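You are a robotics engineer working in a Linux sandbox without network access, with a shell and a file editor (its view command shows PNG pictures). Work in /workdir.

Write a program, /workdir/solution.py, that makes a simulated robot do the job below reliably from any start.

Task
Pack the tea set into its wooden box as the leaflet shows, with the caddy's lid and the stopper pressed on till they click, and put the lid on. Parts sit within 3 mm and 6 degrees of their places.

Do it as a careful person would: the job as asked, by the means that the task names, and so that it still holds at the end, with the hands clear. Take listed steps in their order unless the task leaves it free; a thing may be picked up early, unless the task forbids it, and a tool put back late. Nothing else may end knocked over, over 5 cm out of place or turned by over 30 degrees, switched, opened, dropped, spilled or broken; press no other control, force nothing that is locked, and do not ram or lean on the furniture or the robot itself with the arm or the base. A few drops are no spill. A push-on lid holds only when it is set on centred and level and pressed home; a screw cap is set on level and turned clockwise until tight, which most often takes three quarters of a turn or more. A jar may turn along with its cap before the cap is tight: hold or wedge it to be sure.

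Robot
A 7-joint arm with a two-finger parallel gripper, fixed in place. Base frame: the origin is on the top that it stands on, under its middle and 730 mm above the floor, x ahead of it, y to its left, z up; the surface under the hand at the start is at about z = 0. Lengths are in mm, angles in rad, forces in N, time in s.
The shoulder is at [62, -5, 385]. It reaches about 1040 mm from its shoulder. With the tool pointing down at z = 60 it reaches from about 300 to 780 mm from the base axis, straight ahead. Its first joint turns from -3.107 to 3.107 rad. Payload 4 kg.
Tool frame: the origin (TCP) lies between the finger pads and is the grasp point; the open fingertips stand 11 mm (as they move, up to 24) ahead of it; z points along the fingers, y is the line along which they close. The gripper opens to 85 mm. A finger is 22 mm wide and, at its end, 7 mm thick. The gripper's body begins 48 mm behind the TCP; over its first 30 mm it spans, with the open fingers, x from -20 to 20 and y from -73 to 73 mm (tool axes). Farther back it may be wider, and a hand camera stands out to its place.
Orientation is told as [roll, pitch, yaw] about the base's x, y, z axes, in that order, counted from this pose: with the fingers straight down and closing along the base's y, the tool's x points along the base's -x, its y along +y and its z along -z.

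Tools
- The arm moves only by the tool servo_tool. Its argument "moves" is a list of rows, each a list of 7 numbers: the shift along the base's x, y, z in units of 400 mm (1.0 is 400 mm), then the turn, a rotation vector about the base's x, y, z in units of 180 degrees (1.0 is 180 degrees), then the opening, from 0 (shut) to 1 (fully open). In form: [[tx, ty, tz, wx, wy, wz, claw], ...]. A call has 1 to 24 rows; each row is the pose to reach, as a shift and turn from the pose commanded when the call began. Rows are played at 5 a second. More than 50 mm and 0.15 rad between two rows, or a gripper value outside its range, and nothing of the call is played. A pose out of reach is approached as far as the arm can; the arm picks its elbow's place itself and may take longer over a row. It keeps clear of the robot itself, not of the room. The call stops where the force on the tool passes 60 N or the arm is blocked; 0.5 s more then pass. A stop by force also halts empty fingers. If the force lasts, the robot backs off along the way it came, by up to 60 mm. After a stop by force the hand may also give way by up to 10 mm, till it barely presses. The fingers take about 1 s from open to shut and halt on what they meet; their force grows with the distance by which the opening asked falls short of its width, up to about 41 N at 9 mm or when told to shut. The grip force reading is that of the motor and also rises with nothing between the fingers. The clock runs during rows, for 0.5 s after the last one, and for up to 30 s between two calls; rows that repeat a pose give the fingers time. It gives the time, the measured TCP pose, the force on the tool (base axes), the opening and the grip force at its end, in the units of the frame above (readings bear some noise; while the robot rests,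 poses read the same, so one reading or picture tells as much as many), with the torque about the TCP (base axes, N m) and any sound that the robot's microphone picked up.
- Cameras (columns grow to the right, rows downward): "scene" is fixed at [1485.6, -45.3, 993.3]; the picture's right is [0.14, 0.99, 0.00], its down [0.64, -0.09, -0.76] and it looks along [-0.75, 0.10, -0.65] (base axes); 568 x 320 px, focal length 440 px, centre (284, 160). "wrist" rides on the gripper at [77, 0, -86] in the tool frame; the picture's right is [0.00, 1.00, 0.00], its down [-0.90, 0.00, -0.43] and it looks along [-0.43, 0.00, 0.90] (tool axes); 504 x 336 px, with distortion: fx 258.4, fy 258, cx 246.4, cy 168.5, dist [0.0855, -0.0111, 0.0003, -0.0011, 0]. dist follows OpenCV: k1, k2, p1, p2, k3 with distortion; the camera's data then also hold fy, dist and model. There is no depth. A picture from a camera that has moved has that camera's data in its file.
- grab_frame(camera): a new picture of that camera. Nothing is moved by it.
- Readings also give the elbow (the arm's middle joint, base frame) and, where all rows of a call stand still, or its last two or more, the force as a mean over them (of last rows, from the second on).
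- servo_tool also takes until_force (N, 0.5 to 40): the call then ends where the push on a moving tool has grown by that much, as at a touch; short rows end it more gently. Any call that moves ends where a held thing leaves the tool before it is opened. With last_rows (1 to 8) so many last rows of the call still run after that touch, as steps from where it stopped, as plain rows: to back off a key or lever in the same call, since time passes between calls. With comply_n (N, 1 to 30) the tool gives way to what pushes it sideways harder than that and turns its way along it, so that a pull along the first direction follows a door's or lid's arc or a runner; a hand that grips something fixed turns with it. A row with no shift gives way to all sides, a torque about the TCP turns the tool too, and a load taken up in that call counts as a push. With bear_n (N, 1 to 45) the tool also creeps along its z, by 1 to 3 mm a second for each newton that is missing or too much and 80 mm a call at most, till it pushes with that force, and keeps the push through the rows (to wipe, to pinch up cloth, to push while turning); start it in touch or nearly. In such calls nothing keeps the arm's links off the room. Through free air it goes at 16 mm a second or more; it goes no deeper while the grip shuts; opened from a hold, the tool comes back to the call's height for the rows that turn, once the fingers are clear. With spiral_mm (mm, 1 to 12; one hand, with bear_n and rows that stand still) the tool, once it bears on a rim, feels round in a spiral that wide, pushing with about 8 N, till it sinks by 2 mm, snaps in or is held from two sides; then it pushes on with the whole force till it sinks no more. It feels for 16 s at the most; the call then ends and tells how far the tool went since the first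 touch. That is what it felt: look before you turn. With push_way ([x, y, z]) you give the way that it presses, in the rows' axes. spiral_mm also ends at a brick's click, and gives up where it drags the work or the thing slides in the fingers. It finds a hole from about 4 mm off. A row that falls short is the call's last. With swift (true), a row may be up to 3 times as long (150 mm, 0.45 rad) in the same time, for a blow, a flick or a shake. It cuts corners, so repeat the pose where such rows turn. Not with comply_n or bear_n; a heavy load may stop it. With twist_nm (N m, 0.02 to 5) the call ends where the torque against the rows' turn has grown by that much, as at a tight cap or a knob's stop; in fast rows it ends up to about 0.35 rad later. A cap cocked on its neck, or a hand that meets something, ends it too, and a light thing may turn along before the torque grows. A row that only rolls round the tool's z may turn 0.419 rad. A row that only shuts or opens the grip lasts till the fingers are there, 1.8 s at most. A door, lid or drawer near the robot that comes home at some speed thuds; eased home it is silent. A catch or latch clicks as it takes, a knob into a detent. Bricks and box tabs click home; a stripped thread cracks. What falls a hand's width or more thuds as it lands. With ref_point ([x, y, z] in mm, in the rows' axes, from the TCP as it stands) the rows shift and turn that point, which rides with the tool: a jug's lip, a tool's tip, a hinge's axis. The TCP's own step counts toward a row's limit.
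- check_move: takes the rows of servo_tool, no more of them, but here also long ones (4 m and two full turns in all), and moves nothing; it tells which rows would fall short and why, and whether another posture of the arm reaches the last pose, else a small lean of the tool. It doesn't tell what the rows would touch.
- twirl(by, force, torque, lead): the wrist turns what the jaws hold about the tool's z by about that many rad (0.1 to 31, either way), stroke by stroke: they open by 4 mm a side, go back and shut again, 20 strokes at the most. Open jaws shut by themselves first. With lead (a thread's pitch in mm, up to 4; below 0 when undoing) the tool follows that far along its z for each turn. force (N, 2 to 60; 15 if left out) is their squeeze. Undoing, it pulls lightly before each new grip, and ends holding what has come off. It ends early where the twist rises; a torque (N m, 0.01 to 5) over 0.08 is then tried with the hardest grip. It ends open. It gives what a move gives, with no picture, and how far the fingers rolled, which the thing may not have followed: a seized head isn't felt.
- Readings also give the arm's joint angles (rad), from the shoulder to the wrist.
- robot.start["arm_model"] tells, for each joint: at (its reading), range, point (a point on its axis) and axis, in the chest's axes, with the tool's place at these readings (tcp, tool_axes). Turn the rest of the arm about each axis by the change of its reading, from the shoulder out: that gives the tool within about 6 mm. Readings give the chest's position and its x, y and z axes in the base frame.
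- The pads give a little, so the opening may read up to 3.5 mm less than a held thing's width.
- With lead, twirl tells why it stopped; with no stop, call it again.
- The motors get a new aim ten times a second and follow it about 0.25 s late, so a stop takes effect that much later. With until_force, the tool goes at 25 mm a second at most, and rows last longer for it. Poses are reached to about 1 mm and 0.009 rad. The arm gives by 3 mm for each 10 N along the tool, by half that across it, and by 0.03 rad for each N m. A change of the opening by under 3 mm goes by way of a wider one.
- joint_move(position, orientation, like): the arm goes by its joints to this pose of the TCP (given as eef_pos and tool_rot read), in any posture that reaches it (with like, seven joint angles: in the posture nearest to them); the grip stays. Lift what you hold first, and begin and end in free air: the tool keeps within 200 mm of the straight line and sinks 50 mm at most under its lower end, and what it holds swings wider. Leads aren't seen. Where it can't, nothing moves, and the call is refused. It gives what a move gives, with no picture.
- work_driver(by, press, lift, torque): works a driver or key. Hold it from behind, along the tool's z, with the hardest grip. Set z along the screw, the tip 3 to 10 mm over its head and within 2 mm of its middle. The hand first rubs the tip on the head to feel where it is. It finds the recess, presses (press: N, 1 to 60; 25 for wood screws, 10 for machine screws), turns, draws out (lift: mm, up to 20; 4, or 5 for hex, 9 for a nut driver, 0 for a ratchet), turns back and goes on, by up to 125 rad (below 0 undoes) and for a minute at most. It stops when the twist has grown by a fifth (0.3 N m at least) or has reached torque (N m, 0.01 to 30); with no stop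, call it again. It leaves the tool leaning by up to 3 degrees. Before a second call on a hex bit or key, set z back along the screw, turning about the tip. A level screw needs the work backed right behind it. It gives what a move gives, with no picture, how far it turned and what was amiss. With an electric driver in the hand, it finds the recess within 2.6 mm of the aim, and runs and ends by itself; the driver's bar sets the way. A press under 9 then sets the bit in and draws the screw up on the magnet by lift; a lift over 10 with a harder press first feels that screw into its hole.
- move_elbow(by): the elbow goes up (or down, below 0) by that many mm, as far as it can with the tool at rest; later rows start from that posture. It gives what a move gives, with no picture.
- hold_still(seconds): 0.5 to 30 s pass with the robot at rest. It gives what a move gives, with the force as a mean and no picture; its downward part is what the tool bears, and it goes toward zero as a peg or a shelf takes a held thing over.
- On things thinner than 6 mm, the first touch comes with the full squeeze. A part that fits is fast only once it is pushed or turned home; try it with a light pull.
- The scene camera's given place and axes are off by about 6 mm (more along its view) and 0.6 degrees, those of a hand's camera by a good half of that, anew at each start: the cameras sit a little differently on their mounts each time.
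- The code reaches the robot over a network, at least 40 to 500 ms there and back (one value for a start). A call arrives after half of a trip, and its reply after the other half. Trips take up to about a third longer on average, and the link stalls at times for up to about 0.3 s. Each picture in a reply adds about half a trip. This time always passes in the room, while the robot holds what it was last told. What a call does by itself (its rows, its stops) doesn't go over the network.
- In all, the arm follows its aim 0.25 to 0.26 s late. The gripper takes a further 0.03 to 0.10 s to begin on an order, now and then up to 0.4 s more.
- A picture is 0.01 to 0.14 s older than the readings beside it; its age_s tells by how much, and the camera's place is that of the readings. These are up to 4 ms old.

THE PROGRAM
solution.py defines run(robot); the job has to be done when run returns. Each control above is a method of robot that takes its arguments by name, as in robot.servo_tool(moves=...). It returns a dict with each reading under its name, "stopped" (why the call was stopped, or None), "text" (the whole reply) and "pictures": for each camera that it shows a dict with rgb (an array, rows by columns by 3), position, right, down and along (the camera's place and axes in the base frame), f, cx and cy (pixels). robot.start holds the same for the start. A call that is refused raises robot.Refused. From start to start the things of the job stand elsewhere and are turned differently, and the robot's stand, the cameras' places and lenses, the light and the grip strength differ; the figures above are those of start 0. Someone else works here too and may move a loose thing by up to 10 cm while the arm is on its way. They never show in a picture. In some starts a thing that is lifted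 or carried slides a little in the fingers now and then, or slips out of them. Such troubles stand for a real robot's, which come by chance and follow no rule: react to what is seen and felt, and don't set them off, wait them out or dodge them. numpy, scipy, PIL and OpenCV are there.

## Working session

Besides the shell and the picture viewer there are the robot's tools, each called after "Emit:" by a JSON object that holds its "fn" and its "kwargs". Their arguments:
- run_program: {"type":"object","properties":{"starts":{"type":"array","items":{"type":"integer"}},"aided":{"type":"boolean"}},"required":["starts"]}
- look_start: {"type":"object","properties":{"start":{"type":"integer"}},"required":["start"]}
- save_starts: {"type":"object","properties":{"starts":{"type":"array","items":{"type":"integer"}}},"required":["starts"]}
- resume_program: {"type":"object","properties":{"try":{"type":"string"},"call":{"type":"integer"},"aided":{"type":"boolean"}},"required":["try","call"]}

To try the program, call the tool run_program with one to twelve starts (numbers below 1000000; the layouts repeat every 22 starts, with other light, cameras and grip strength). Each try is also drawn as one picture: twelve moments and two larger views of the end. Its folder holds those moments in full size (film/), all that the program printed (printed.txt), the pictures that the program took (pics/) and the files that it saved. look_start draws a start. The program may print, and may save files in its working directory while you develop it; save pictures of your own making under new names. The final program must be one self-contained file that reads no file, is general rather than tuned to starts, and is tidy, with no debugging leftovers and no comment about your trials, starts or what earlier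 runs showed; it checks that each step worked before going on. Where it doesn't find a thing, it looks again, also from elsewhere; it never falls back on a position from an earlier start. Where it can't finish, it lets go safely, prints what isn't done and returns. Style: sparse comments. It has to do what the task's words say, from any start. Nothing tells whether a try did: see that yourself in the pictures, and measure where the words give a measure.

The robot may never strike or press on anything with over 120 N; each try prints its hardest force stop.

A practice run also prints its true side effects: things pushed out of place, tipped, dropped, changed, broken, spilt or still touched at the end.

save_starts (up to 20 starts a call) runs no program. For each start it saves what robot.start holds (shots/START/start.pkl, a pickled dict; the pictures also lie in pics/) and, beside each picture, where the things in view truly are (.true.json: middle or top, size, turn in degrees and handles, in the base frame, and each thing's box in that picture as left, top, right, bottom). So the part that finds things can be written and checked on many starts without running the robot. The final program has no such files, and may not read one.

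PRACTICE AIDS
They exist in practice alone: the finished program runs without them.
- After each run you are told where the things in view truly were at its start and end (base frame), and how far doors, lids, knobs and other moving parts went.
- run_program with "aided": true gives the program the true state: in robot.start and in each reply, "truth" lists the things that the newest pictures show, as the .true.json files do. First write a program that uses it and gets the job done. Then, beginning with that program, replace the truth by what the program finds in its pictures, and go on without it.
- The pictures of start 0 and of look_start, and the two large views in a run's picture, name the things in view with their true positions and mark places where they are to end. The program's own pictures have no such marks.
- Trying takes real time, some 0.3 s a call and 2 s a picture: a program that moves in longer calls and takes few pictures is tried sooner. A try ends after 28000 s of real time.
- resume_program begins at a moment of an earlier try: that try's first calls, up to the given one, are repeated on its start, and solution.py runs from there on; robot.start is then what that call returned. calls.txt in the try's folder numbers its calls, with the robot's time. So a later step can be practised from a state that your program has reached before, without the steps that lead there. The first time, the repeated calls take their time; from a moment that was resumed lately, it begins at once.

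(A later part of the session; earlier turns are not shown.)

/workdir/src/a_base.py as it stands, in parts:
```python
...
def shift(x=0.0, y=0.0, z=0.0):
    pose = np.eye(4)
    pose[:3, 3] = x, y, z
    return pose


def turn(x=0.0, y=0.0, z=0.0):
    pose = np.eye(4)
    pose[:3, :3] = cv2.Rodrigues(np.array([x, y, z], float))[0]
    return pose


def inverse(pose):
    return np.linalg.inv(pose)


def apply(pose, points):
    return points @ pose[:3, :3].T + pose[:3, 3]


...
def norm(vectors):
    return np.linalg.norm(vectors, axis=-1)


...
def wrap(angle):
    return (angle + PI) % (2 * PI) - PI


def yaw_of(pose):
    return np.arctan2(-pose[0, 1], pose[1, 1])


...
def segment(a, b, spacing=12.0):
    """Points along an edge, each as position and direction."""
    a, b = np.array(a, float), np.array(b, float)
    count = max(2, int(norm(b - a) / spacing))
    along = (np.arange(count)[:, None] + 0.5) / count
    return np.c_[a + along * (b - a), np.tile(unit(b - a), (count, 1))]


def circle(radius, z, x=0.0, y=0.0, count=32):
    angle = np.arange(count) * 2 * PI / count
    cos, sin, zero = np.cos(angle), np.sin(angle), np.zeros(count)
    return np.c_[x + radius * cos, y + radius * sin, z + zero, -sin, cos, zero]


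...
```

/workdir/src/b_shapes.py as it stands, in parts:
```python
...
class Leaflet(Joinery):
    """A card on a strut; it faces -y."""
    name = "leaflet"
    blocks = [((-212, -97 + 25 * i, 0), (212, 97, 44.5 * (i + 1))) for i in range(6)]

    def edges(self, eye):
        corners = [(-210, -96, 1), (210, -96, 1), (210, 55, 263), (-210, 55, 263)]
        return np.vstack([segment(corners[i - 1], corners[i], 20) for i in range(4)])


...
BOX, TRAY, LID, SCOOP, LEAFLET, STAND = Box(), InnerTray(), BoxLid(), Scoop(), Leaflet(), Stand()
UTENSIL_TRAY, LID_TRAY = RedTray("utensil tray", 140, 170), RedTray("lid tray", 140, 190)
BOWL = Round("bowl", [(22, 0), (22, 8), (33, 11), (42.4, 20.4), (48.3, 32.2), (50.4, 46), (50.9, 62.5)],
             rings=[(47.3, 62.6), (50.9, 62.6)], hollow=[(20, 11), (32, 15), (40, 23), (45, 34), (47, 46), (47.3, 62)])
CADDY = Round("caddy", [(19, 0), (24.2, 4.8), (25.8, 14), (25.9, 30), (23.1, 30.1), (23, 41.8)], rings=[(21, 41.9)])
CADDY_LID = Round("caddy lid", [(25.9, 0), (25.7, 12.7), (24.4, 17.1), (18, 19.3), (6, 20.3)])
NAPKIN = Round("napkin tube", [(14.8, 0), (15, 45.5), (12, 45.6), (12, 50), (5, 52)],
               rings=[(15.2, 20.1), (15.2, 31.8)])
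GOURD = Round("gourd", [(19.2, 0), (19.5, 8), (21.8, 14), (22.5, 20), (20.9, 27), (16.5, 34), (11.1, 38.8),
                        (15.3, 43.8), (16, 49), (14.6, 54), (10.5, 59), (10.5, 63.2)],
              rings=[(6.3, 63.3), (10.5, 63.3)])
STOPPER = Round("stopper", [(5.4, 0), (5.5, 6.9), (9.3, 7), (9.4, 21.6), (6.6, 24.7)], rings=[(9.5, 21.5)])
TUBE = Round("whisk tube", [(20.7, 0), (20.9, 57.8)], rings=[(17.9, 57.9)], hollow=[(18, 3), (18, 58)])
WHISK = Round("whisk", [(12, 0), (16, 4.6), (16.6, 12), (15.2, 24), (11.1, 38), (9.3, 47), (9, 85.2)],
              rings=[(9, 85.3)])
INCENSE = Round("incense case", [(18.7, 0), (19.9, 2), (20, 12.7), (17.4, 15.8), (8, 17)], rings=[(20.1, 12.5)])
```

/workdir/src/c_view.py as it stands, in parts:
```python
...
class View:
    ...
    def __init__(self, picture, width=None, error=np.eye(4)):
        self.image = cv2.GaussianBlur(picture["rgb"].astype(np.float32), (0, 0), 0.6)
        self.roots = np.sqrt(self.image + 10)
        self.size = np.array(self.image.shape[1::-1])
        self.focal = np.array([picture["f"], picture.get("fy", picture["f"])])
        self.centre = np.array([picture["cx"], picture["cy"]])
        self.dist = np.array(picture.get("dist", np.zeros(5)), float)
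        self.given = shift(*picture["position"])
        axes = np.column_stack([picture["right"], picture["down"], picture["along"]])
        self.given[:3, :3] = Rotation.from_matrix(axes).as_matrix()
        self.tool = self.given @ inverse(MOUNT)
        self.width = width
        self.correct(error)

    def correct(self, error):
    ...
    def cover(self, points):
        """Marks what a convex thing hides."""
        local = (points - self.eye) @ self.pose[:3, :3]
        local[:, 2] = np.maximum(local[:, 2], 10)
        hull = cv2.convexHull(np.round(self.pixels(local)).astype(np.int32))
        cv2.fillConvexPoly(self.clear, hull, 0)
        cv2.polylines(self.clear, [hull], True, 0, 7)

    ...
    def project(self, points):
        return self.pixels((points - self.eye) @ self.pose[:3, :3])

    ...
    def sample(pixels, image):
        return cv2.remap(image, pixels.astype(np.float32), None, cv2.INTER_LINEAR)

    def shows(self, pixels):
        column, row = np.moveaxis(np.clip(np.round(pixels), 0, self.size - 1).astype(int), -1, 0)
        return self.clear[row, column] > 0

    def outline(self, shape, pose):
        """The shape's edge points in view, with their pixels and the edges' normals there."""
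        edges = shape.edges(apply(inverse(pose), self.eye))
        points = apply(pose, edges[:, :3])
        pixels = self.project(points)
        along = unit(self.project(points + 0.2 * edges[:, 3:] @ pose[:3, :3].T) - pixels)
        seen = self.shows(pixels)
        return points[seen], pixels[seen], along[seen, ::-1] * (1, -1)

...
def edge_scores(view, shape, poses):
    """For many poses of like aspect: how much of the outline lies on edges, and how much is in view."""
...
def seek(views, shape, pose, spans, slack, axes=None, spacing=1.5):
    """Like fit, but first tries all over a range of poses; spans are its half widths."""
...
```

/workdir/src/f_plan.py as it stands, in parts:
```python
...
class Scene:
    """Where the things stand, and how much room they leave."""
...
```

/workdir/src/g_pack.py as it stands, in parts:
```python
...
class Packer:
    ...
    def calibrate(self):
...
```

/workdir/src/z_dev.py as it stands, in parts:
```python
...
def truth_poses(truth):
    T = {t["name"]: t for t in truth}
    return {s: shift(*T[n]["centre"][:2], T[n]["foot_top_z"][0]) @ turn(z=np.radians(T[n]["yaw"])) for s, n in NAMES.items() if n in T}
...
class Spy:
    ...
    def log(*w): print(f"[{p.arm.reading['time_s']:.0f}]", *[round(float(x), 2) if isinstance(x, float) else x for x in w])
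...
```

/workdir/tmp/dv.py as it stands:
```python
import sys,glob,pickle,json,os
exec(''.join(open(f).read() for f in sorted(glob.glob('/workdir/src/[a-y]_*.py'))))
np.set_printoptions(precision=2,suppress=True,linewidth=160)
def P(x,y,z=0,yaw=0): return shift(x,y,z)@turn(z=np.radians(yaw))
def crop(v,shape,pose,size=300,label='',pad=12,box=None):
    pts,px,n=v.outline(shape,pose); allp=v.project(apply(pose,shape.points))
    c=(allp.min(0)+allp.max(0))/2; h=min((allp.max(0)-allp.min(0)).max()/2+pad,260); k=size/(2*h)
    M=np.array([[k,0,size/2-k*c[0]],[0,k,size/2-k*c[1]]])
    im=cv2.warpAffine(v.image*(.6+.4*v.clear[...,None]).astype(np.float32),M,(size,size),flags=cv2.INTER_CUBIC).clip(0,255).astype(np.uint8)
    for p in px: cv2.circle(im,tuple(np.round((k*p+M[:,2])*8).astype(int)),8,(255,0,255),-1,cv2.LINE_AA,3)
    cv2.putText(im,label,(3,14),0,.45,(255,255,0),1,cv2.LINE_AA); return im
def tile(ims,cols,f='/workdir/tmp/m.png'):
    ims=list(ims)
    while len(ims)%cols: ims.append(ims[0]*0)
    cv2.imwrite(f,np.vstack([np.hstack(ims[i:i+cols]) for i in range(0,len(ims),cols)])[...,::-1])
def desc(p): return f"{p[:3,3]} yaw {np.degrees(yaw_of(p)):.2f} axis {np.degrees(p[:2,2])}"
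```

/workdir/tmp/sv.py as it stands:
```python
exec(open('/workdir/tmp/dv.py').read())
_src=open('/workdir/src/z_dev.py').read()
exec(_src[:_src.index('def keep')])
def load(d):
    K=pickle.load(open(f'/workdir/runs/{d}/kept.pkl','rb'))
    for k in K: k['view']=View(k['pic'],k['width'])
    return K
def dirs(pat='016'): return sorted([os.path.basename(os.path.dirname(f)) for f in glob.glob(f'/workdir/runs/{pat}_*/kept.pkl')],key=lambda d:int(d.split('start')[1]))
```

```bash
cd /workdir && cat > src/d_find.py <<'E'
# ---------------------------------------------------------------- finding things

# Log ratios red/green and blue/green, and log brightness, all against the table's; then their spreads.
COLOURS = {
    "table": ((0, 0, 0), (0.07, 0.07, 0.5)), "salmon": ((0.52, -0.18, 0), (0.12, 0.1, 0.4)),
    "tea": ((-0.08, -0.6, 0), (0.14, 0.25, 0.5)), "black": ((0.22, 0.04, -1.2), (0.13, 0.1, 0.5)),
    "white": ((0.16, 0.1, 0.45), (0.08, 0.08, 0.3)), "green": ((-0.22, -0.12, -0.35), (0.11, 0.1, 0.45)),
    "straw": ((0.28, -0.3, 0.2), (0.11, 0.14, 0.35)), "brown": ((0.6, -0.15, -1.3), (0.2, 0.15, 0.55)),
    "yellow": ((0.25, -0.8, 0.2), (0.13, 0.35, 0.4)), "purple": ((0.34, 0.42, -0.3), (0.12, 0.14, 0.6)),
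    "pale": ((0.27, -0.1, 0.25), (0.08, 0.1, 0.35)), "wood": ((0.38, -0.2, 0.15), (0.12, 0.14, 0.35)),
    "red": ((0.9, 0.03, -0.5), (0.4, 0.13, 0.6)), "tines": ((0.3, -0.24, -0.45), (0.13, 0.12, 0.4)),
}


def hues(image):
    logs = np.log(image + 12)
    return np.stack([logs[..., 0] - logs[..., 1], logs[..., 2] - logs[..., 1], logs.mean(-1)], -1)


def table_hue(views):
    """The table is the greenest of the large surfaces."""
    seen = np.vstack([hues(view.image[::4, ::4])[view.clear[::4, ::4] > 0] for view in views])
    seen = seen[(seen[:, 1] > -0.35) & (seen[:, 1] < 0.15) & (seen[:, 2] > 4.2)]
    return np.median(seen[np.abs(seen[:, 0] - np.percentile(seen[:, 0], 12)) < 0.05], axis=0)


def area(a, b=None, border=None, x=0.0, y=0.0):
    """Points on a disc or rectangle; with a border (from, to), on a band that far outside it."""
    reach = max(a, b or 0) + (border[1] if border else 0)
    points = np.stack(np.meshgrid(*[np.linspace(-reach, reach, int(reach) * 2 + 1)] * 2), -1).reshape(-1, 2)
    outside = norm(points) - a if b is None else (np.abs(points) - (a, b)).max(1)
    low, high = border or (-np.inf, 0)
    points = points[(outside >= low) & (outside <= high)]
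    return points[::len(points) // 6000 * 2 + 1] + (x, y)


def spot(colour, z, a, b=None, border=(6, 14), weight=1.0, **place):
    """A patch of colour that stands out from what is around it."""
    return [(colour, z, area(a, b, **place), weight), (colour, z, area(a, b, border, **place), -weight)]


def red_tray_marks(a, b):
    return spot("red", 10, a, b, weight=0.5) + [("red", 10, area(a, b, (-12, 0)), 0.5),
                                                ("table", 10, area(a, b, (-14, -2)), -0.5)]


MARKS = {
    BOX: spot("purple", 16, 112, 77, (10, 40)) + [("wood", 134, area(112, 77, (0, 8)), 0.6),
                                                  ("wood", 134, area(112, 77, (14, 26)), -0.6)],
    LEAFLET: [mark for z in (20, 130, 250) for mark in
              [("white", z, area(205, 8, y=0.576 * z - 96), 0.5), ("table", z, area(205, 8, y=0.576 * z - 96), -0.3)]]
    + [("white", 263, area(205, 12, y=75), -0.5), ("white", 0, area(205, 12, y=-115), -0.5)],
    LID: spot("wood", 17, 118, 83) + [("wood", 30, area(12), -0.3)],
    TRAY: spot("pale", 20, 109, 74),
    UTENSIL_TRAY: red_tray_marks(*UTENSIL_TRAY.half),
    LID_TRAY: red_tray_marks(*LID_TRAY.half),
    BOWL: spot("salmon", 45, 42, border=(14, 26)),
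    CADDY: spot("tea", 43, 17),
    INCENSE: spot("yellow", 15, 17),
    GOURD: spot("green", 24, 18, border=(12, 20)),
    TUBE: spot("brown", 38, 17, border=(12, 20)),
    CADDY_LID: spot("black", 16, 23, border=(8, 15)),
    NAPKIN: spot("white", 48, 11, border=(12, 20)),
    SCOOP: spot("straw", 15, 78, 3, (4, 10)),
    WHISK: spot("straw", 84, 7, weight=0.5) + spot("tines", 20, 13, border=(10, 18), weight=0.7),
    STOPPER: spot("straw", 17, 7, border=(9, 17)),
}


class Chart:
    """Pictures laid onto level planes, where a colour stays in place only at its true height."""

    def __init__(self, views, table, centre, reach, cell):
        self.views, self.table, self.cell = views, table, cell
        self.size = int(reach / cell / 4 + 1) * 8
        self.corner = np.array(centre[:2]) - (self.size - 1) / 2 * cell
        knots = (np.arange(self.size // 8) * 8 + 3.5) * cell
        self.knots = np.stack(np.meshgrid(knots, knots), -1) + self.corner

    def layer(self, colour, z):
        """How much each cell looks like the colour, over the pictures that show it."""
        mean, spread = np.array(COLOURS[colour], np.float32)
        points = np.dstack([self.knots, np.full(self.knots.shape[:2], z)])
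        total = np.zeros((self.size, self.size, 2), np.float32)
        for view in self.views:
            likeness = np.exp(-0.5 * (((hues(view.image) - self.table - mean) / spread) ** 2).sum(-1))
            pixels = cv2.resize(view.project(points), (self.size, self.size))
            total += view.sample(pixels, np.dstack([likeness * view.clear, view.clear]).astype(np.float32))
        return total[..., 0] / (total[..., 1] + 0.4)

    def matches(self, shape, count):
        """The best (score, x, y, yaw) for the shape's marks."""
        marks = MARKS[shape]
        layers = {key: self.layer(*key) for key in {mark[:2] for mark in marks}}
        half = int(max(norm(mark[2]).max() for mark in marks) / self.cell) + 2
        bins = (np.arange(2 * half + 2) - half - 0.5) * self.cell
        yaws = [0.0] if shape.spins else np.radians(np.arange(0, 360 if shape is LEAFLET else 180, 4))
        scores, best_yaw = np.full((self.size, self.size), -9.0), np.zeros((self.size, self.size))
        for yaw in yaws:
            kernels = dict.fromkeys(layers, 0.0)
            for colour, z, points, weight in marks:
                x, y = turn(z=yaw)[:2, :2] @ points.T
                kernels[colour, z] = kernels[colour, z] + np.histogram2d(y, x, (bins, bins))[0] * weight / len(x)
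            score = sum(cv2.filter2D(layers[key], -1, kernels[key], borderType=cv2.BORDER_CONSTANT) for key in layers)
            best_yaw[score > scores] = yaw
            scores = np.maximum(scores, score)
        found = []
        for _ in range(count):
            row, column = np.unravel_index(np.argmax(scores), scores.shape)
            found.append((scores[row, column], *(self.corner + self.cell * np.array([column, row])), best_yaw[row, column]))
            cv2.circle(scores, (int(column), int(row)), int(25 / self.cell), -9, -1)
        return found


E
cat > tmp/f1.py <<'E'
exec(open('/workdir/tmp/sv.py').read())
import time
cv2.setNumThreads(1)
R={s:[] for s in MARKS}
ds=dirs('01[67]')
ds=[d for d in ds if int(d.split('start')[1])%2==int(sys.argv[1])]
for d in ds:
    K=load(d); V=[k['view'] for k in K if k['tag']=='survey']; T=truth_poses([k for k in K if k['tag']=='survey'][-1]['truth'].values())
    t0=time.time(); tab=table_hue(V)
    if BOX in T:
        b,err,sup=calibrate(V,T[BOX])
    out=[]
    for s in MARKS:
        ch=Chart(V,tab,(350,0),950,3 if s.radius<90 else 6)
        m=ch.matches(s,4)
        if s in T:
            e=[np.hypot(c[1]-T[s][0,3],c[2]-T[s][1,3]) for c in m]; i=int(np.argmin(e))
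            dy=0 if s.spins else np.degrees(wrap(2*(m[i][3]-yaw_of(T[s])))/2)
            false=max([c[0] for c,x in zip(m,e) if x>45],default=0)
            R[s].append((m[i][0],false,e[i],dy))
            if not isinstance(s,RedTray):
                for v in V: v.cover(apply(T[s],s.points))
    print(d,tab,round(sup,2),round(time.time()-t0),flush=True)
for s,a in R.items():
    a=np.array(a); print(f'{s.name:13s}',len(a),'true',a[:,0].min().round(2),np.median(a[:,0]).round(2),'false',a[:,1].max().round(2),np.median(a[:,1]).round(2),'worst margin',(a[:,0]-a[:,1]).min().round(2),'err',np.sort(a[:,2])[-2:].round(0),np.abs(a[:,3]).max().round(1))
E
export OMP_NUM_THREADS=1 OPENBLAS_NUM_THREADS=1; (python3 tmp/f1.py 0 > tmp/o0.txt 2>&1 & python3 tmp/f1.py 1 > tmp/o1.txt 2>&1; wait); cat tmp/o0.txt tmp/o1.txt
```

```text
016_start0 [-0.16 -0.1   5.13] 0.99 22
017_start2 [-0.17 -0.1   4.99] 1.0 22
016_start4 [-0.15 -0.1   5.19] 1.0 18
016_start6 [-0.2  -0.05  5.04] 1.0 19
017_start8 [-0.21 -0.09  5.03] 1.0 24
016_start10 [-0.2  -0.1   5.19] 1.0 21
017_start12 [-0.16 -0.12  5.14] 1.0 23
016_start14 [-0.17 -0.07  4.93] 0.99 18
017_start16 [-0.14 -0.2   4.98] 0.98 20
017_start18 [-0.09 -0.15  5.21] 1.0 21
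017_start20 [-0.22 -0.06  5.15] 1.0 20
box           11 true 0.45 0.69 false 0.52 0.45 worst margin 0.17 err [4. 4.] 2.0
leaflet       11 true 0.14 0.35 false 0.35 0.3 worst margin -0.0 err [ 7. 59.] 46.0
box lid       11 true 0.4 0.53 false 0.29 0.23 worst margin 0.17 err [3. 4.] 2.0
inner tray    11 true 0.25 0.51 false 0.37 0.17 worst margin 0.08 err [5. 5.] 2.0
utensil tray  11 true 0.43 0.51 false 0.37 0.33 worst margin 0.12 err [4. 4.] 2.0
lid tray      11 true 0.27 0.3 false 0.36 0.34 worst margin -0.08 err [622. 636.] 90.0
bowl          11 true 0.36 0.68 false 0.0 0.0 worst margin 0.36 err [7. 9.] 0.0
caddy         11 true 0.57 0.85 false 0.13 0.06 worst margin 0.44 err [3. 3.] 0.0
incense case  11 true 0.34 0.59 false 0.12 0.1 worst margin 0.23 err [3. 3.] 0.0
gourd         11 true 0.21 0.53 false 0.55 0.21 worst margin -0.09 err [  6. 892.] 0.0
whisk tube    11 true 0.22 0.27 false 0.23 0.21 worst margin 0.01 err [11. 12.] 0.0
caddy lid     11 true 0.36 0.56 false 0.35 0.3 worst margin 0.15 err [3. 3.] 0.0
napkin tube   11 true 0.56 0.76 false 0.61 0.51 worst margin 0.1 err [5. 5.] 0.0
scoop         11 true 0.38 0.53 false 0.41 0.37 worst margin 0.12 err [3. 3.] 2.0
whisk         11 true 0.38 0.51 false 0.31 0.3 worst margin 0.08 err [4. 6.] 0.0
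stopper       11 true 0.43 0.65 false 0.39 0.33 worst margin 0.11 err [3. 3.] 0.0
016_start1 [-0.18 -0.06  4.97] 1.0 19
016_start3 [-0.1  -0.13  5.07] 1.0 18
017_start5 [-0.16 -0.11  5.03] 1.0 21
017_start7 [-0.17 -0.16  4.91] 0.99 19
016_start9 [-0.19 -0.11  4.99] 0.96 17
017_start11 [-0.24 -0.07  5.05] 1.0 23
016_start13 [-0.17 -0.11  5.03] 1.0 21
016_start15 [-0.15 -0.12  4.93] 1.0 19
016_start17 [-0.09 -0.2   5.06] 0.99 18
017_start19 [-0.16 -0.11  5.12] 1.0 20
017_start21 [-0.17 -0.1   5.02] 1.0 20
box           11 true 0.53 0.67 false 0.5 0.45 worst margin 0.15 err [4. 6.] 2.0
leaflet       11 true 0.29 0.37 false 0.36 0.31 worst margin 0.03 err [ 6. 12.] 2.0
box lid       11 true 0.44 0.53 false 0.31 0.25 worst margin 0.19 err [4. 4.] 2.0
inner tray    11 true 0.35 0.56 false 0.38 0.0 worst margin 0.07 err [4. 4.] 2.0
utensil tray  11 true 0.42 0.53 false 0.39 0.36 worst margin 0.15 err [3. 6.] 1.0
lid tray      11 true 0.27 0.32 false 0.39 0.37 worst margin -0.07 err [631. 646.] 87.0
bowl          11 true 0.48 0.67 false 0.0 0.0 worst margin 0.48 err [7. 8.] 0.0
caddy         11 true 0.77 0.84 false 0.09 0.04 worst margin 0.72 err [4. 4.] 0.0
incense case  11 true 0.47 0.59 false 0.11 0.1 worst margin 0.37 err [3. 4.] 0.0
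gourd         11 true 0.39 0.54 false 0.31 0.21 worst margin 0.12 err [5. 7.] 0.0
whisk tube    11 true 0.26 0.3 false 0.22 0.18 worst margin 0.08 err [11. 13.] 0.0
caddy lid     11 true 0.48 0.51 false 0.34 0.29 worst margin 0.15 err [3. 5.] 0.0
napkin tube   11 true 0.5 0.81 false 0.58 0.54 worst margin -0.04 err [6. 7.] 0.0
scoop         11 true 0.47 0.53 false 0.4 0.35 worst margin 0.15 err [3. 4.] 1.0
whisk         11 true 0.38 0.57 false 0.38 0.33 worst margin 0.09 err [4. 4.] 0.0
stopper       11 true 0.44 0.69 false 0.38 0.31 worst margin 0.07 err [5. 6.] 0.0
```

```bash
cd /workdir && cat >> src/d_find.py <<'E'
def find(shape, views, table, centre, reach, ground):
    """The likeliest poses of the shape around the centre, each with its merit; the best first."""
    large = shape.radius > 90
    found = []
    for score, x, y, yaw in Chart(views, table, centre, reach, 6 if large else 3).matches(shape, 4):
        if score > 0.1:
            for flip in (0, PI) if shape in (BOX, TRAY, SCOOP, UTENSIL_TRAY) else (0,):
                pose = shift(x, y, ground(shape, np.array([x, y, 0]))) @ turn(z=yaw + flip)
                showing = sorted(views, key=lambda view: norm(view.eye - pose[:3, 3]) / (view.share(shape, pose) + 0.01))
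                span = 18 if shape is LEAFLET else 6
                pose, support = seek(showing[:4], shape, pose, (span, span, 0, 0, 0, 0 if shape.spins else 0.04),
                                     (5, 5, 1, 1e-3, 1e-3, 0.05), spacing=span / 3)
                found.append((score + support, pose, score, support))
    return sorted(found, key=lambda result: -result[0])


E
python3 - <<'E'
s=open('/workdir/src/c_view.py').read()
s=s.replace('''    def outline(self, shape, pose):''','''    def share(self, shape, pose):
        """How much of the shape is in view."""
        return self.shows(self.project(apply(pose, shape.points))).mean()

    def outline(self, shape, pose):''')
open('/workdir/src/c_view.py','w').write(s)
E
cat > tmp/f2.py <<'E'
exec(open('/workdir/tmp/sv.py').read())
import time
cv2.setNumThreads(1)
R={s.name:[] for s in MARKS}
ds=dirs('01[67]')
ds=[d for d in ds if int(d.split('start')[1])%2==int(sys.argv[1])]
for d in ds:
    K=load(d); V=[k['view'] for k in K if k['tag']=='survey']; T=truth_poses([k for k in K if k['tag']=='survey'][-1]['truth'].values())
    t0=time.time(); tab=table_hue(V); sc=Scene()
    def ground(s,p): return 0 if s in (BOX,LEAFLET,UTENSIL_TRAY,LID_TRAY) else 4 if s in (LID,TRAY) else sc.ground(p)+8*(s is SCOOP)
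    for s in MARKS:
        m=find(s,V,tab,(350,0),950,ground)
        if s is LID_TRAY: m=[c for c in m if sc.ground(c[1][:3,3])==0]
        if s is BOX:
            b,err,sup=calibrate(V,m[0][1])
        sc.poses[s]=m[0][1]
        if s in T:
            e=np.array([norm(c[1][:2,3]-T[s][:2,3]) for c in m]); dy=np.array([0 if s.spins else abs(np.degrees(wrap(yaw_of(c[1])-yaw_of(T[s])))) for c in m])
            if s is LID or isinstance(s,RedTray): dy=np.minimum(dy,180-dy)
            ok=(e<20)&(dy<20)
            t=[c for c,o in zip(m,ok) if o]; f=[c for c,o in zip(m,ok) if not o]
            R[s.name].append((d,t[0][2:] if t else (0,0),f[0][2:] if f else (0,0),e[0],dy[0],f[0][1][:2,3] if f else None))
        if not isinstance(s,RedTray):
            for v in V: v.cover(apply(sc.poses[s],s.points))
    print(d,round(time.time()-t0),end='; ',flush=True)
pickle.dump(R,open(f'/workdir/tmp/R{sys.argv[1]}.pkl','wb'))
E
cat > tmp/f2r.py <<'E'
import pickle,numpy as np
np.set_printoptions(precision=2,suppress=True,linewidth=200)
A,B=(pickle.load(open(f'/workdir/tmp/R{i}.pkl','rb')) for i in (0,1))
for n in A:
    a=A[n]+B[n]; t=np.array([x[1] for x in a]); f=np.array([x[2] for x in a]); mg=t.sum(1)-f.sum(1); i=np.argmin(mg)
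    print(f'{n:13s}',len(a),'true min',t.min(0),'med',np.median(t,0),'sum',t.sum(1).min().round(2),'| false med',np.median(f,0),'max',f.sum(1).max().round(2),'| worst',mg[i].round(2),a[i][0][9:],a[i][5],'nbad',(mg<0).sum(),'err',np.sort([x[3] for x in a])[-2:],np.max([x[4] for x in a]).round(1))
E
export OMP_NUM_THREADS=1 OPENBLAS_NUM_THREADS=1; (timeout 560 python3 tmp/f2.py 0 > tmp/o0.txt 2>&1 & timeout 560 python3 tmp/f2.py 1 > tmp/o1.txt 2>&1; wait); cat tmp/o0.txt tmp/o1.txt; echo; python3 tmp/f2r.py
```

```text
Traceback (most recent call last):
  File "/workdir/tmp/f2.py", line 16, in <module>
    sc.poses[s]=m[0][1]
                ~^^^
IndexError: list index out of range
Traceback (most recent call last):
  File "/workdir/tmp/f2.py", line 16, in <module>
    sc.poses[s]=m[0][1]
                ~^^^
IndexError: list index out of range
Traceback (most recent call last):
  File "/workdir/tmp/f2r.py", line 3, in <module>
    A,B=(pickle.load(open(f'/workdir/tmp/R{i}.pkl','rb')) for i in (0,1))
    ^^^
  File "/workdir/tmp/f2r.py", line 3, in <genexpr>
    A,B=(pickle.load(open(f'/workdir/tmp/R{i}.pkl','rb')) for i in (0,1))
                     ~~~~^^^^^^^^^^^^^^^^^^^^^^^^^^^^^^^
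FileNotFoundError: [Errno 2] No such file or directory: '/workdir/tmp/R0.pkl'
```

```bash
cd /workdir && sed -i 's/int(25 \/ self.cell), -9, -1)/int(max(25, 0.6 * shape.radius) \/ self.cell), -9, -1)/' src/d_find.py && sed -i 's/        sc.poses\[s\]=m\[0\]\[1\]/        if not m: print("NONE",s.name); continue\n        sc.poses[s]=m[0][1]/' tmp/f2.py; export OMP_NUM_THREADS=1 OPENBLAS_NUM_THREADS=1; (timeout 560 python3 tmp/f2.py 0 > tmp/o0.txt 2>&1 & timeout 560 python3 tmp/f2.py 1 > tmp/o1.txt 2>&1; wait); cat tmp/o0.txt tmp/o1.txt; echo; python3 tmp/f2r.py
```

```text
016_start0 38; 017_start2 37; 016_start4 33; 016_start6 30; 017_start8 26; 016_start10 29; 017_start12 32; 016_start14 34; 017_start16 37; 017_start18 31; 017_start20 27; 016_start1 33; 016_start3 33; 017_start5 32; 017_start7 33; 016_start9 33; 017_start11 37; 016_start13 32; 016_start15 33; 016_start17 30; 017_start19 35; 017_start21 27; 
box           22 true min [0.46 0.46] med [0.67 0.82] sum 1.16 | false med [0.67 0.45] max 1.41 | worst 0.11 8 [329.64 184.78] nbad 0 err [6.96 7.43] 0.7
leaflet       22 true min [0. 0.] med [0.36 0.75] sum 0.0 | false med [0.2  0.48] max 0.87 | worst -0.87 8 [ 329.68 -200.58] nbad 2 err [  5.39 181.91] 180.0
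box lid       22 true min [0.39 0.82] med [0.53 0.9 ] sum 1.26 | false med [0.22 0.5 ] max 0.83 | worst 0.52 4 [353.67 423.49] nbad 0 err [2.46 2.88] 0.7
inner tray    22 true min [0.25 0.84] med [0.54 0.96] sum 1.15 | false med [0.54 0.69] max 1.32 | worst 0.17 10 [432.64 144.1 ] nbad 0 err [2.38 2.77] 0.7
utensil tray  22 true min [0.42 0.54] med [0.51 0.67] sum 1.06 | false med [0.18 0.7 ] max 1.1 | worst 0.15 6 [177.15 456.74] nbad 0 err [5.25 6.54] 0.7
lid tray      22 true min [0.15 0.45] med [0.2  0.65] sum 0.66 | false med [0. 0.] max 0.53 | worst 0.22 1 [785.59  85.86] nbad 0 err [7.79 8.31] 0.8
bowl          22 true min [0.36 0.73] med [0.68 0.97] sum 1.27 | false med [0.27 0.25] max 0.59 | worst 0.85 10 [ 292.32 -504.58] nbad 0 err [3.8  5.31] 0
caddy         22 true min [0.57 0.58] med [0.83 0.68] sum 1.19 | false med [0. 0.] max 0.41 | worst 0.77 10 [ 453.96 -626.4 ] nbad 0 err [2.86 4.42] 0
incense case  22 true min [0.31 0.71] med [0.58 0.89] sum 1.17 | false med [0.05 0.1 ] max 0.49 | worst 0.75 18 [-205.91  718.17] nbad 0 err [2.24 3.32] 0
gourd         22 true min [0. 0.] med [0.53 0.79] sum 0.0 | false med [0.2  0.28] max 0.86 | worst -0.65 10 [907.16 530.81] nbad 1 err [   4.   1247.63] 0
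whisk tube    22 true min [0.22 0.57] med [0.28 0.71] sum 0.83 | false med [0.18 0.35] max 0.6 | worst 0.28 4 [-177.19 -737.95] nbad 0 err [2.59 4.46] 0
caddy lid     22 true min [0.35 0.68] med [0.53 0.9 ] sum 1.19 | false med [0.26 0.36] max 0.83 | worst 0.39 13 [-265.18 -305.85] nbad 0 err [2.31 3.49] 0
napkin tube   22 true min [0.48 0.49] med [0.77 0.67] sum 1.11 | false med [0.5  0.45] max 1.08 | worst 0.22 17 [ -51.8  -204.98] nbad 0 err [2.47 3.28] 0
scoop         22 true min [0.37 0.72] med [0.5  0.97] sum 1.11 | false med [0.5  0.81] max 1.43 | worst 0.09 11 [538.26 -92.14] nbad 0 err [2.21 3.66] 0.5
whisk         22 true min [0.32 0.63] med [0.53 0.87] sum 0.95 | false med [0.29 0.37] max 0.99 | worst 0.38 3 [712.7  693.14] nbad 0 err [2.18 4.23] 0
stopper       22 true min [0.41 0.46] med [0.67 0.82] sum 1.13 | false med [0.32 0.38] max 1.01 | worst 0.38 1 [-194.37  651.44] nbad 0 err [3.99 4.72] 0
```

```bash
cd /workdir && python3 - <<'E'
import pickle,numpy as np
A,B=(pickle.load(open(f'/workdir/tmp/R{i}.pkl','rb')) for i in (0,1))
for x in A['leaflet']+B['leaflet']: print(x[0][9:],np.round(x[1],2),np.round(x[2],2),round(x[3]),round(x[4],1),end=' | ')
exec(open('/workdir/tmp/sv.py').read())
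ims=[]
for d in ('017_start8','016_start10'):
    K=[k for k in load(d) if k['tag']=='survey']; T=truth_poses(K[-1]['truth'].values())
    V=sorted([k['view'] for k in K],key=lambda v:-v.share(LEAFLET,T[LEAFLET]))[:3]
    for v in V:
        im=v.image.astype(np.uint8)
        for p in v.outline(LEAFLET,T[LEAFLET])[1]: cv2.circle(im,tuple(np.round(p).astype(int)),1,(255,0,255),-1)
        ims.append(im)
tile(ims,3)
E
```

```text
0 [0.32 0.63] [0.17 0.34] 2 0.1 | 2 [0.37 0.73] [0.19 0.59] 2 0.7 | 4 [0.42 0.7 ] [0.17 0.49] 2 0.2 | 6 [0.36 0.7 ] [0.31 0.55] 3 0.1 | 8 [0 0] [0.36 0.51] 1 180.0 | 10 [0 0] [0.11 0.49] 182 0.1 | 12 [0.4  0.87] [0.25 0.53] 1 0.3 | 14 [0.34 0.82] [0.21 0.42] 1 0.2 | 16 [0.39 0.56] [0.22 0.43] 1 0.2 | 18 [0.29 0.84] [0.15 0.45] 1 0.6 | 20 [0.34 0.87] [0.16 0.51] 1 0.5 | 1 [0.35 0.79] [0.22 0.39] 1 0.5 | 3 [0.3  0.79] [0.23 0.53] 2 0.1 | 5 [0.37 0.63] [0.11 0.41] 3 0.2 | 7 [0.43 0.82] [0.25 0.41] 3 0.1 | 9 [0.36 0.63] [0.24 0.41] 3 0.4 | 11 [0.33 0.77] [0.18 0.46] 1 0.4 | 13 [0.41 0.88] [0.2  0.58] 1 0.6 | 15 [0.4  0.76] [0.27 0.54] 5 0.1 | 17 [0.38 0.71] [0.2  0.51] 4 0.6 | 19 [0.37 0.68] [0.18 0.48] 1 0.7 | 21 [0.4  0.86] [0.18 0.44] 2 0.3 | 
```

View /workdir/tmp/m.png

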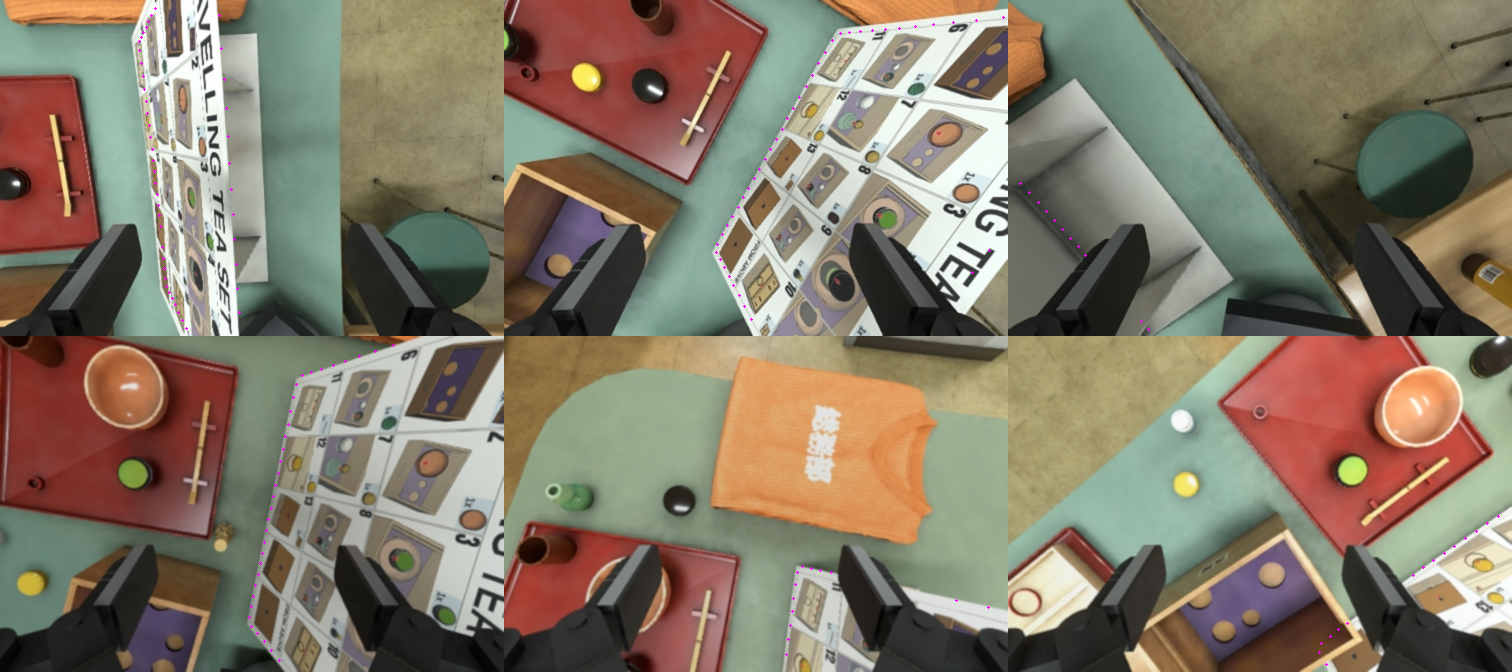

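```bash
cd /workdir && cat > tmp/lf.py <<'E'
exec(open('/workdir/tmp/sv.py').read())
class E:
    def __init__(s,e): s.e=e; s.points=e[:,:3]
    def edges(s,eye): return s.e
D=[]
for d in dirs('017'):
    K=load(d); V=[k['view'] for k in K if k['tag'] in('survey','leaflet')]; T=truth_poses([k for k in K if k['tag']=='survey'][-1]['truth'].values())
    calibrate(V[:-1],T[BOX]); V[-1].correct(inverse(V[0].given)@V[0].pose); D.append((V,T[LEAFLET]))
def scan(name,mk,A,B):
    S=np.zeros((len(A),len(B)))
    for V,L in D:
        poses=np.array([L@mk(a,b) for a in A for b in B])
        for v in V:
            m,n=edge_scores(v,name,poses); S+=m.reshape(S.shape)
    for _ in range(3):
        i,j=np.unravel_index(S.argmax(),S.shape); print(A[i],B[j],S.max().round()); S[max(0,i-2):i+3,max(0,j-2):j+3]=0
    print()
scan(E(segment((-200,0,0),(200,0,0),10)),lambda a,b:shift(0,a,b),np.arange(0,90,1.5),np.arange(245,280,1.5))
scan(E(segment((-200,0,0),(200,0,0),10)),lambda a,b:shift(0,a,b),np.arange(-110,-80,1.),np.arange(-4,14,1.))
scan(E(segment((-150,0,0),(150,0,0),10)),lambda a,b:shift(0,a,b),np.arange(80,110,1.),np.arange(-4,14,1.))
scan(E(segment((0,0,2),(0,90,2),10)),lambda a,b:shift(a,0,b),np.arange(-220,-100,1.),np.arange(0,1,1.))
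E
python3 tmp/lf.py
```

```text
57.0 263.0 747.0
33.0 246.5 619.0
52.5 267.5 615.0

-97.0 6.0 2125.0
-97.0 9.0 2101.0
-97.0 3.0 2013.0

97.0 10.0 1031.0
96.0 7.0 1029.0
97.0 4.0 1028.0

-211.0 0.0 338.0
-208.0 0.0 314.0
-124.0 0.0 233.0
```

```bash
cd /workdir && python3 - <<'E'
s=open('src/d_find.py').read()
s=s.replace('''            scores = np.maximum(scores, score)
''','''            scores = np.maximum(scores, score)
        around = (int(2 * (shape.radius + 50) / self.cell),) * 2
        on_table = cv2.blur(sum(self.layer(colour, 4) for colour in ("table", "red", "purple")), around)
        scores *= np.clip(0.3 + 5 * on_table, 0, 1)
''')
s=s.replace("if shape in (BOX, TRAY, SCOOP, UTENSIL_TRAY) else","if shape in (BOX, TRAY, SCOOP, LEAFLET) else")
s=s.replace('''        if score > 0.1:
''','''        if score > 0.08 and np.hypot(x, y) < 1050:
''')
s=s.replace('''        mean, spread = np.array(COLOURS[colour], np.float32)
        points''','''        mean, spread = np.array(COLOURS[colour], np.float32)
        mean, points = mean + self.table,''').replace("mean, points = mean + self.table, = np.dstack","mean, points = mean + self.table, np.dstack")
s=s.replace("(((hues(view.image) - self.table - mean) / spread) ** 2).sum(-1))","((view.hues - mean) ** 2 @ spread ** -2))")
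s=s.replace('''def hues(image):
    logs = np.log(image + 12)
    return np.stack([logs[..., 0] - logs[..., 1], logs[..., 2] - logs[..., 1], logs.mean(-1)], -1)


''','')
s=s.replace("hues(view.image[::4, ::4])[view.clear[::4, ::4] > 0]","view.hues[view.clear > 0][::13]")
s=s.replace('''    LEAFLET: [mark for z in (20, 130, 250) for mark in
              [("white", z, area(205, 8, y=0.576 * z - 96), 0.5), ("table", z, area(205, 8, y=0.576 * z - 96), -0.3)]]
    + [("white", 263, area(205, 12, y=75), -0.5), ("white", 0, area(205, 12, y=-115), -0.5)],
''','''    LEAFLET: [("white", z, area(205, 8, y=0.59 * z - 99), 0.4) for z in (15, 130, 250)]
    + [("table", 5, area(211, 97, (4, 24)), 0.6), ("table", 5, area(211, 97, (-24, -4)), -0.6)],
''')
open('src/d_find.py','w').write(s)
s=open('src/c_view.py').read()
s=s.replace('''        self.size = np''','''        red, green, blue = cv2.split(np.log(self.image + 12))
        self.hues = cv2.merge([red - green, blue - green, (red + green + blue) / 3])
        self.size = np''')
open('src/c_view.py','w').write(s)
s=open('src/b_shapes.py').read()
s=s.replace('''        corners = [(-210, -96, 1), (210, -96, 1), (210, 55, 263), (-210, 55, 263)]
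        return np.vstack([segment(corners[i - 1], corners[i], 20) for i in range(4)])''','''        corners = [(-210, -97, 6), (210, -97, 6), (210, 57, 263), (-210, 57, 263)]
        return np.vstack([segment(corners[i - 1], corners[i], 20) for i in range(4)])''')
s=s.replace('"""A card on a strut; it faces -y."""','"""A card on an easel; it faces -y."""')
open('src/b_shapes.py','w').write(s)
E
export OMP_NUM_THREADS=1 OPENBLAS_NUM_THREADS=1; (timeout 560 python3 tmp/f2.py 0 > tmp/o0.txt 2>&1 & timeout 560 python3 tmp/f2.py 1 > tmp/o1.txt 2>&1; wait); cat tmp/o0.txt tmp/o1.txt; echo; python3 tmp/f2r.py
```

```text
016_start0 32; 017_start2 33; 016_start4 32; 016_start6 32; 017_start8 44; NONE lid tray
016_start10 38; 017_start12 51; 016_start14 39; 017_start16 43; 017_start18 42; 017_start20 35; 016_start1 34; 016_start3 29; 017_start5 34; 017_start7 38; 016_start9 40; 017_start11 48; 016_start13 37; 016_start15 37; 016_start17 36; 017_start19 40; 017_start21 37; 
box           22 true min [0.46 0.46] med [0.67 0.82] sum 1.16 | false med [0.67 0.45] max 1.41 | worst 0.11 8 [329.64 184.78] nbad 0 err [6.96 7.43] 0.7
leaflet       22 true min [0. 0.] med [0.67 0.82] sum 0.0 | false med [0.67 0.47] max 1.34 | worst -0.72 10 [318.17 184.77] nbad 1 err [ 11.71 650.1 ] 90.1
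box lid       22 true min [0. 0.] med [0.53 0.9 ] sum 0.0 | false med [0.21 0.51] max 0.83 | worst -0.65 10 [264.8  129.27] nbad 1 err [ 2.88 26.08] 13.9
inner tray    22 true min [0. 0.] med [0.54 0.96] sum 0.0 | false med [0.54 0.69] max 1.32 | worst -0.44 10 [  20.85 -497.79] nbad 1 err [  2.77 763.04] 0.7
utensil tray  22 true min [0.42 0.54] med [0.52 0.67] sum 1.06 | false med [0.18 0.68] max 1.1 | worst 0.15 6 [177.15 456.74] nbad 0 err [5.25 6.54] 0.7
lid tray      21 true min [0.15 0.45] med [0.2  0.63] sum 0.66 | false med [0. 0.] max 0.53 | worst 0.22 1 [785.59  85.86] nbad 0 err [7.79 8.31] 0.8
bowl          22 true min [0.36 0.73] med [0.68 0.97] sum 1.27 | false med [0.27 0.25] max 0.59 | worst 0.85 10 [ 292.32 -504.58] nbad 0 err [3.8  5.31] 0
caddy         22 true min [0.57 0.58] med [0.83 0.68] sum 1.19 | false med [0. 0.] max 0.65 | worst 0.54 10 [-125.93 -344.63] nbad 0 err [2.86 4.42] 0
incense case  22 true min [0.31 0.71] med [0.58 0.89] sum 1.17 | false med [0.1  0.25] max 0.54 | worst 0.75 18 [-205.91  718.17] nbad 0 err [2.24 3.32] 0
gourd         22 true min [0.2  0.72] med [0.53 0.8 ] sum 1.04 | false med [0.13 0.24] max 0.53 | worst 0.52 10 [906.81 530.93] nbad 0 err [3.69 4.  ] 0
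whisk tube    22 true min [0.22 0.57] med [0.28 0.71] sum 0.83 | false med [0.11 0.35] max 0.55 | worst 0.42 5 [-185.75 -748.27] nbad 0 err [2.59 4.46] 0
caddy lid     22 true min [0.35 0.68] med [0.53 0.9 ] sum 1.19 | false med [0.24 0.32] max 0.83 | worst 0.61 20 [-42.53 -91.63] nbad 0 err [2.31 3.49] 0
napkin tube   22 true min [0.48 0.49] med [0.77 0.67] sum 1.11 | false med [0.2  0.45] max 0.82 | worst 0.29 17 [ -56.06 -198.1 ] nbad 0 err [2.47 3.28] 0
scoop         22 true min [0.37 0.72] med [0.5  0.97] sum 1.11 | false med [0.5  0.81] max 1.43 | worst 0.09 11 [538.26 -92.14] nbad 0 err [2.21 3.66] 0.5
whisk         22 true min [0.32 0.63] med [0.53 0.87] sum 0.95 | false med [0.25 0.33] max 0.98 | worst 0.39 11 [1018.01 -112.78] nbad 0 err [2.18 4.23] 0
stopper       22 true min [0.41 0.46] med [0.67 0.82] sum 1.13 | false med [0.26 0.41] max 1.01 | worst 0.43 18 [-205.27  715.12] nbad 0 err [3.99 4.72] 0
```

```bash
cd /workdir && cat >> src/d_find.py <<'E'
def stances(part, pose):
    """The ways in which a round part can rest at this spot: upright, upside down, or on its side."""
    middle = shift(z=-0.6 * part.height)
    return [pose, pose @ shift(z=part.height) @ turn(y=PI)] + [
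        pose @ shift(z=part.radius) @ turn(z=yaw) @ turn(y=PI / 2) @ middle for yaw in np.arange(18) * PI / 9]


E
sed -i 's/rings=\[(9.5, 21.5)\])/rings=[(9.5, 21.5), (9.6, 12.2), (9.6, 14.2)])/' src/b_shapes.py
cat > tmp/f3.py <<'E'
exec(open('/workdir/tmp/sv.py').read())
ims=[]
for d in dirs('01[67]'):
    K=load(d); T=truth_poses(K[-1]['truth'].values())
    C=[k['view'] for k in K if k['tag']=='calibration']; Tb=truth_poses([k for k in K if k['tag']=='calibration'][-1]['truth'].values())[BOX]
    b,err,sup=calibrate(C,Tb)
    V=[k['view'] for k in K if k['tag']=='stopper']
    for v in V: v.correct(err)
    tab=table_hue([k['view'] for k in K if k['tag']=='survey'])
    m=find(STOPPER,V,tab,T[STOPPER][:3,3],60,lambda s,p:T[STOPPER][2,3])
    if not m: print(d,'none'); continue
    res=[seek(V,STOPPER,p,(3,3,0,0,0,0),(3,3,0.5,0.01,0.01,0.15)) for p in stances(STOPPER,m[0][1])]
    s=np.array([r[1] for r in res]); i=int(s.argmax())
    print(d,round(sup,2),np.round(m[0][2:],2),s[:2],s[2:].max().round(2),i)
    if i or d[-2:] in ('t6','17'): ims+=[crop(v,STOPPER,res[i][0],200,d[9:]) for v in V]
tile(ims,8)
E
python3 tmp/f3.py
```

```text
016_start0 0.99 [0.55 0.91] [0.96 0.63] 0.41 0
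016_start1 1.0 [0.4  0.62] [0.63 0.49] 0.65 13
017_start2 1.0 [0.47 0.84] [0.84 0.61] 0.5 0
016_start3 1.0 [0.39 0.64] [0.64 0.58] 0.72 18
016_start4 0.99 [0.64 0.9 ] [0.91 0.61] 0.36 0
017_start5 0.99 [0.51 0.96] [0.95 0.59] 0.39 0
016_start6 1.0 [0.59 0.9 ] [0.91 0.64] 0.42 0
017_start7 0.99 [0.61 0.89] [0.9  0.48] 0.37 0
017_start8 0.58 [0.6  0.95] [0.96 0.53] 0.39 0
016_start9 1.0 [0.62 0.93] [0.92 0.73] 0.4 0
016_start10 0.99 [0.67 0.86] [0.86 0.55] 0.44 0
017_start11 1.0 [0.41 0.89] [0.89 0.63] 0.43 0
017_start12 1.0 [0.52 0.91] [0.92 0.71] 0.44 0
016_start13 0.99 [0.61 0.93] [0.92 0.63] 0.39 0
016_start14 0.99 [0.43 0.65] [0.67 0.71] 0.44 1
016_start15 0.98 [0.37 0.64] [0.67 0.65] 0.49 0
017_start16 1.0 [0.47 0.82] [0.81 0.59] 0.45 0
016_start17 0.98 [0.6  0.88] [0.85 0.62] 0.41 0
017_start18 1.0 [0.41 0.82] [0.82 0.61] 0.45 0
017_start19 1.0 [0.22 0.79] [0.76 0.5 ] 0.41 0
017_start20 0.99 [0.53 0.91] [0.91 0.66] 0.38 0
017_start21 1.0 [0.62 0.93] [0.94 0.6 ] 0.4 0
```

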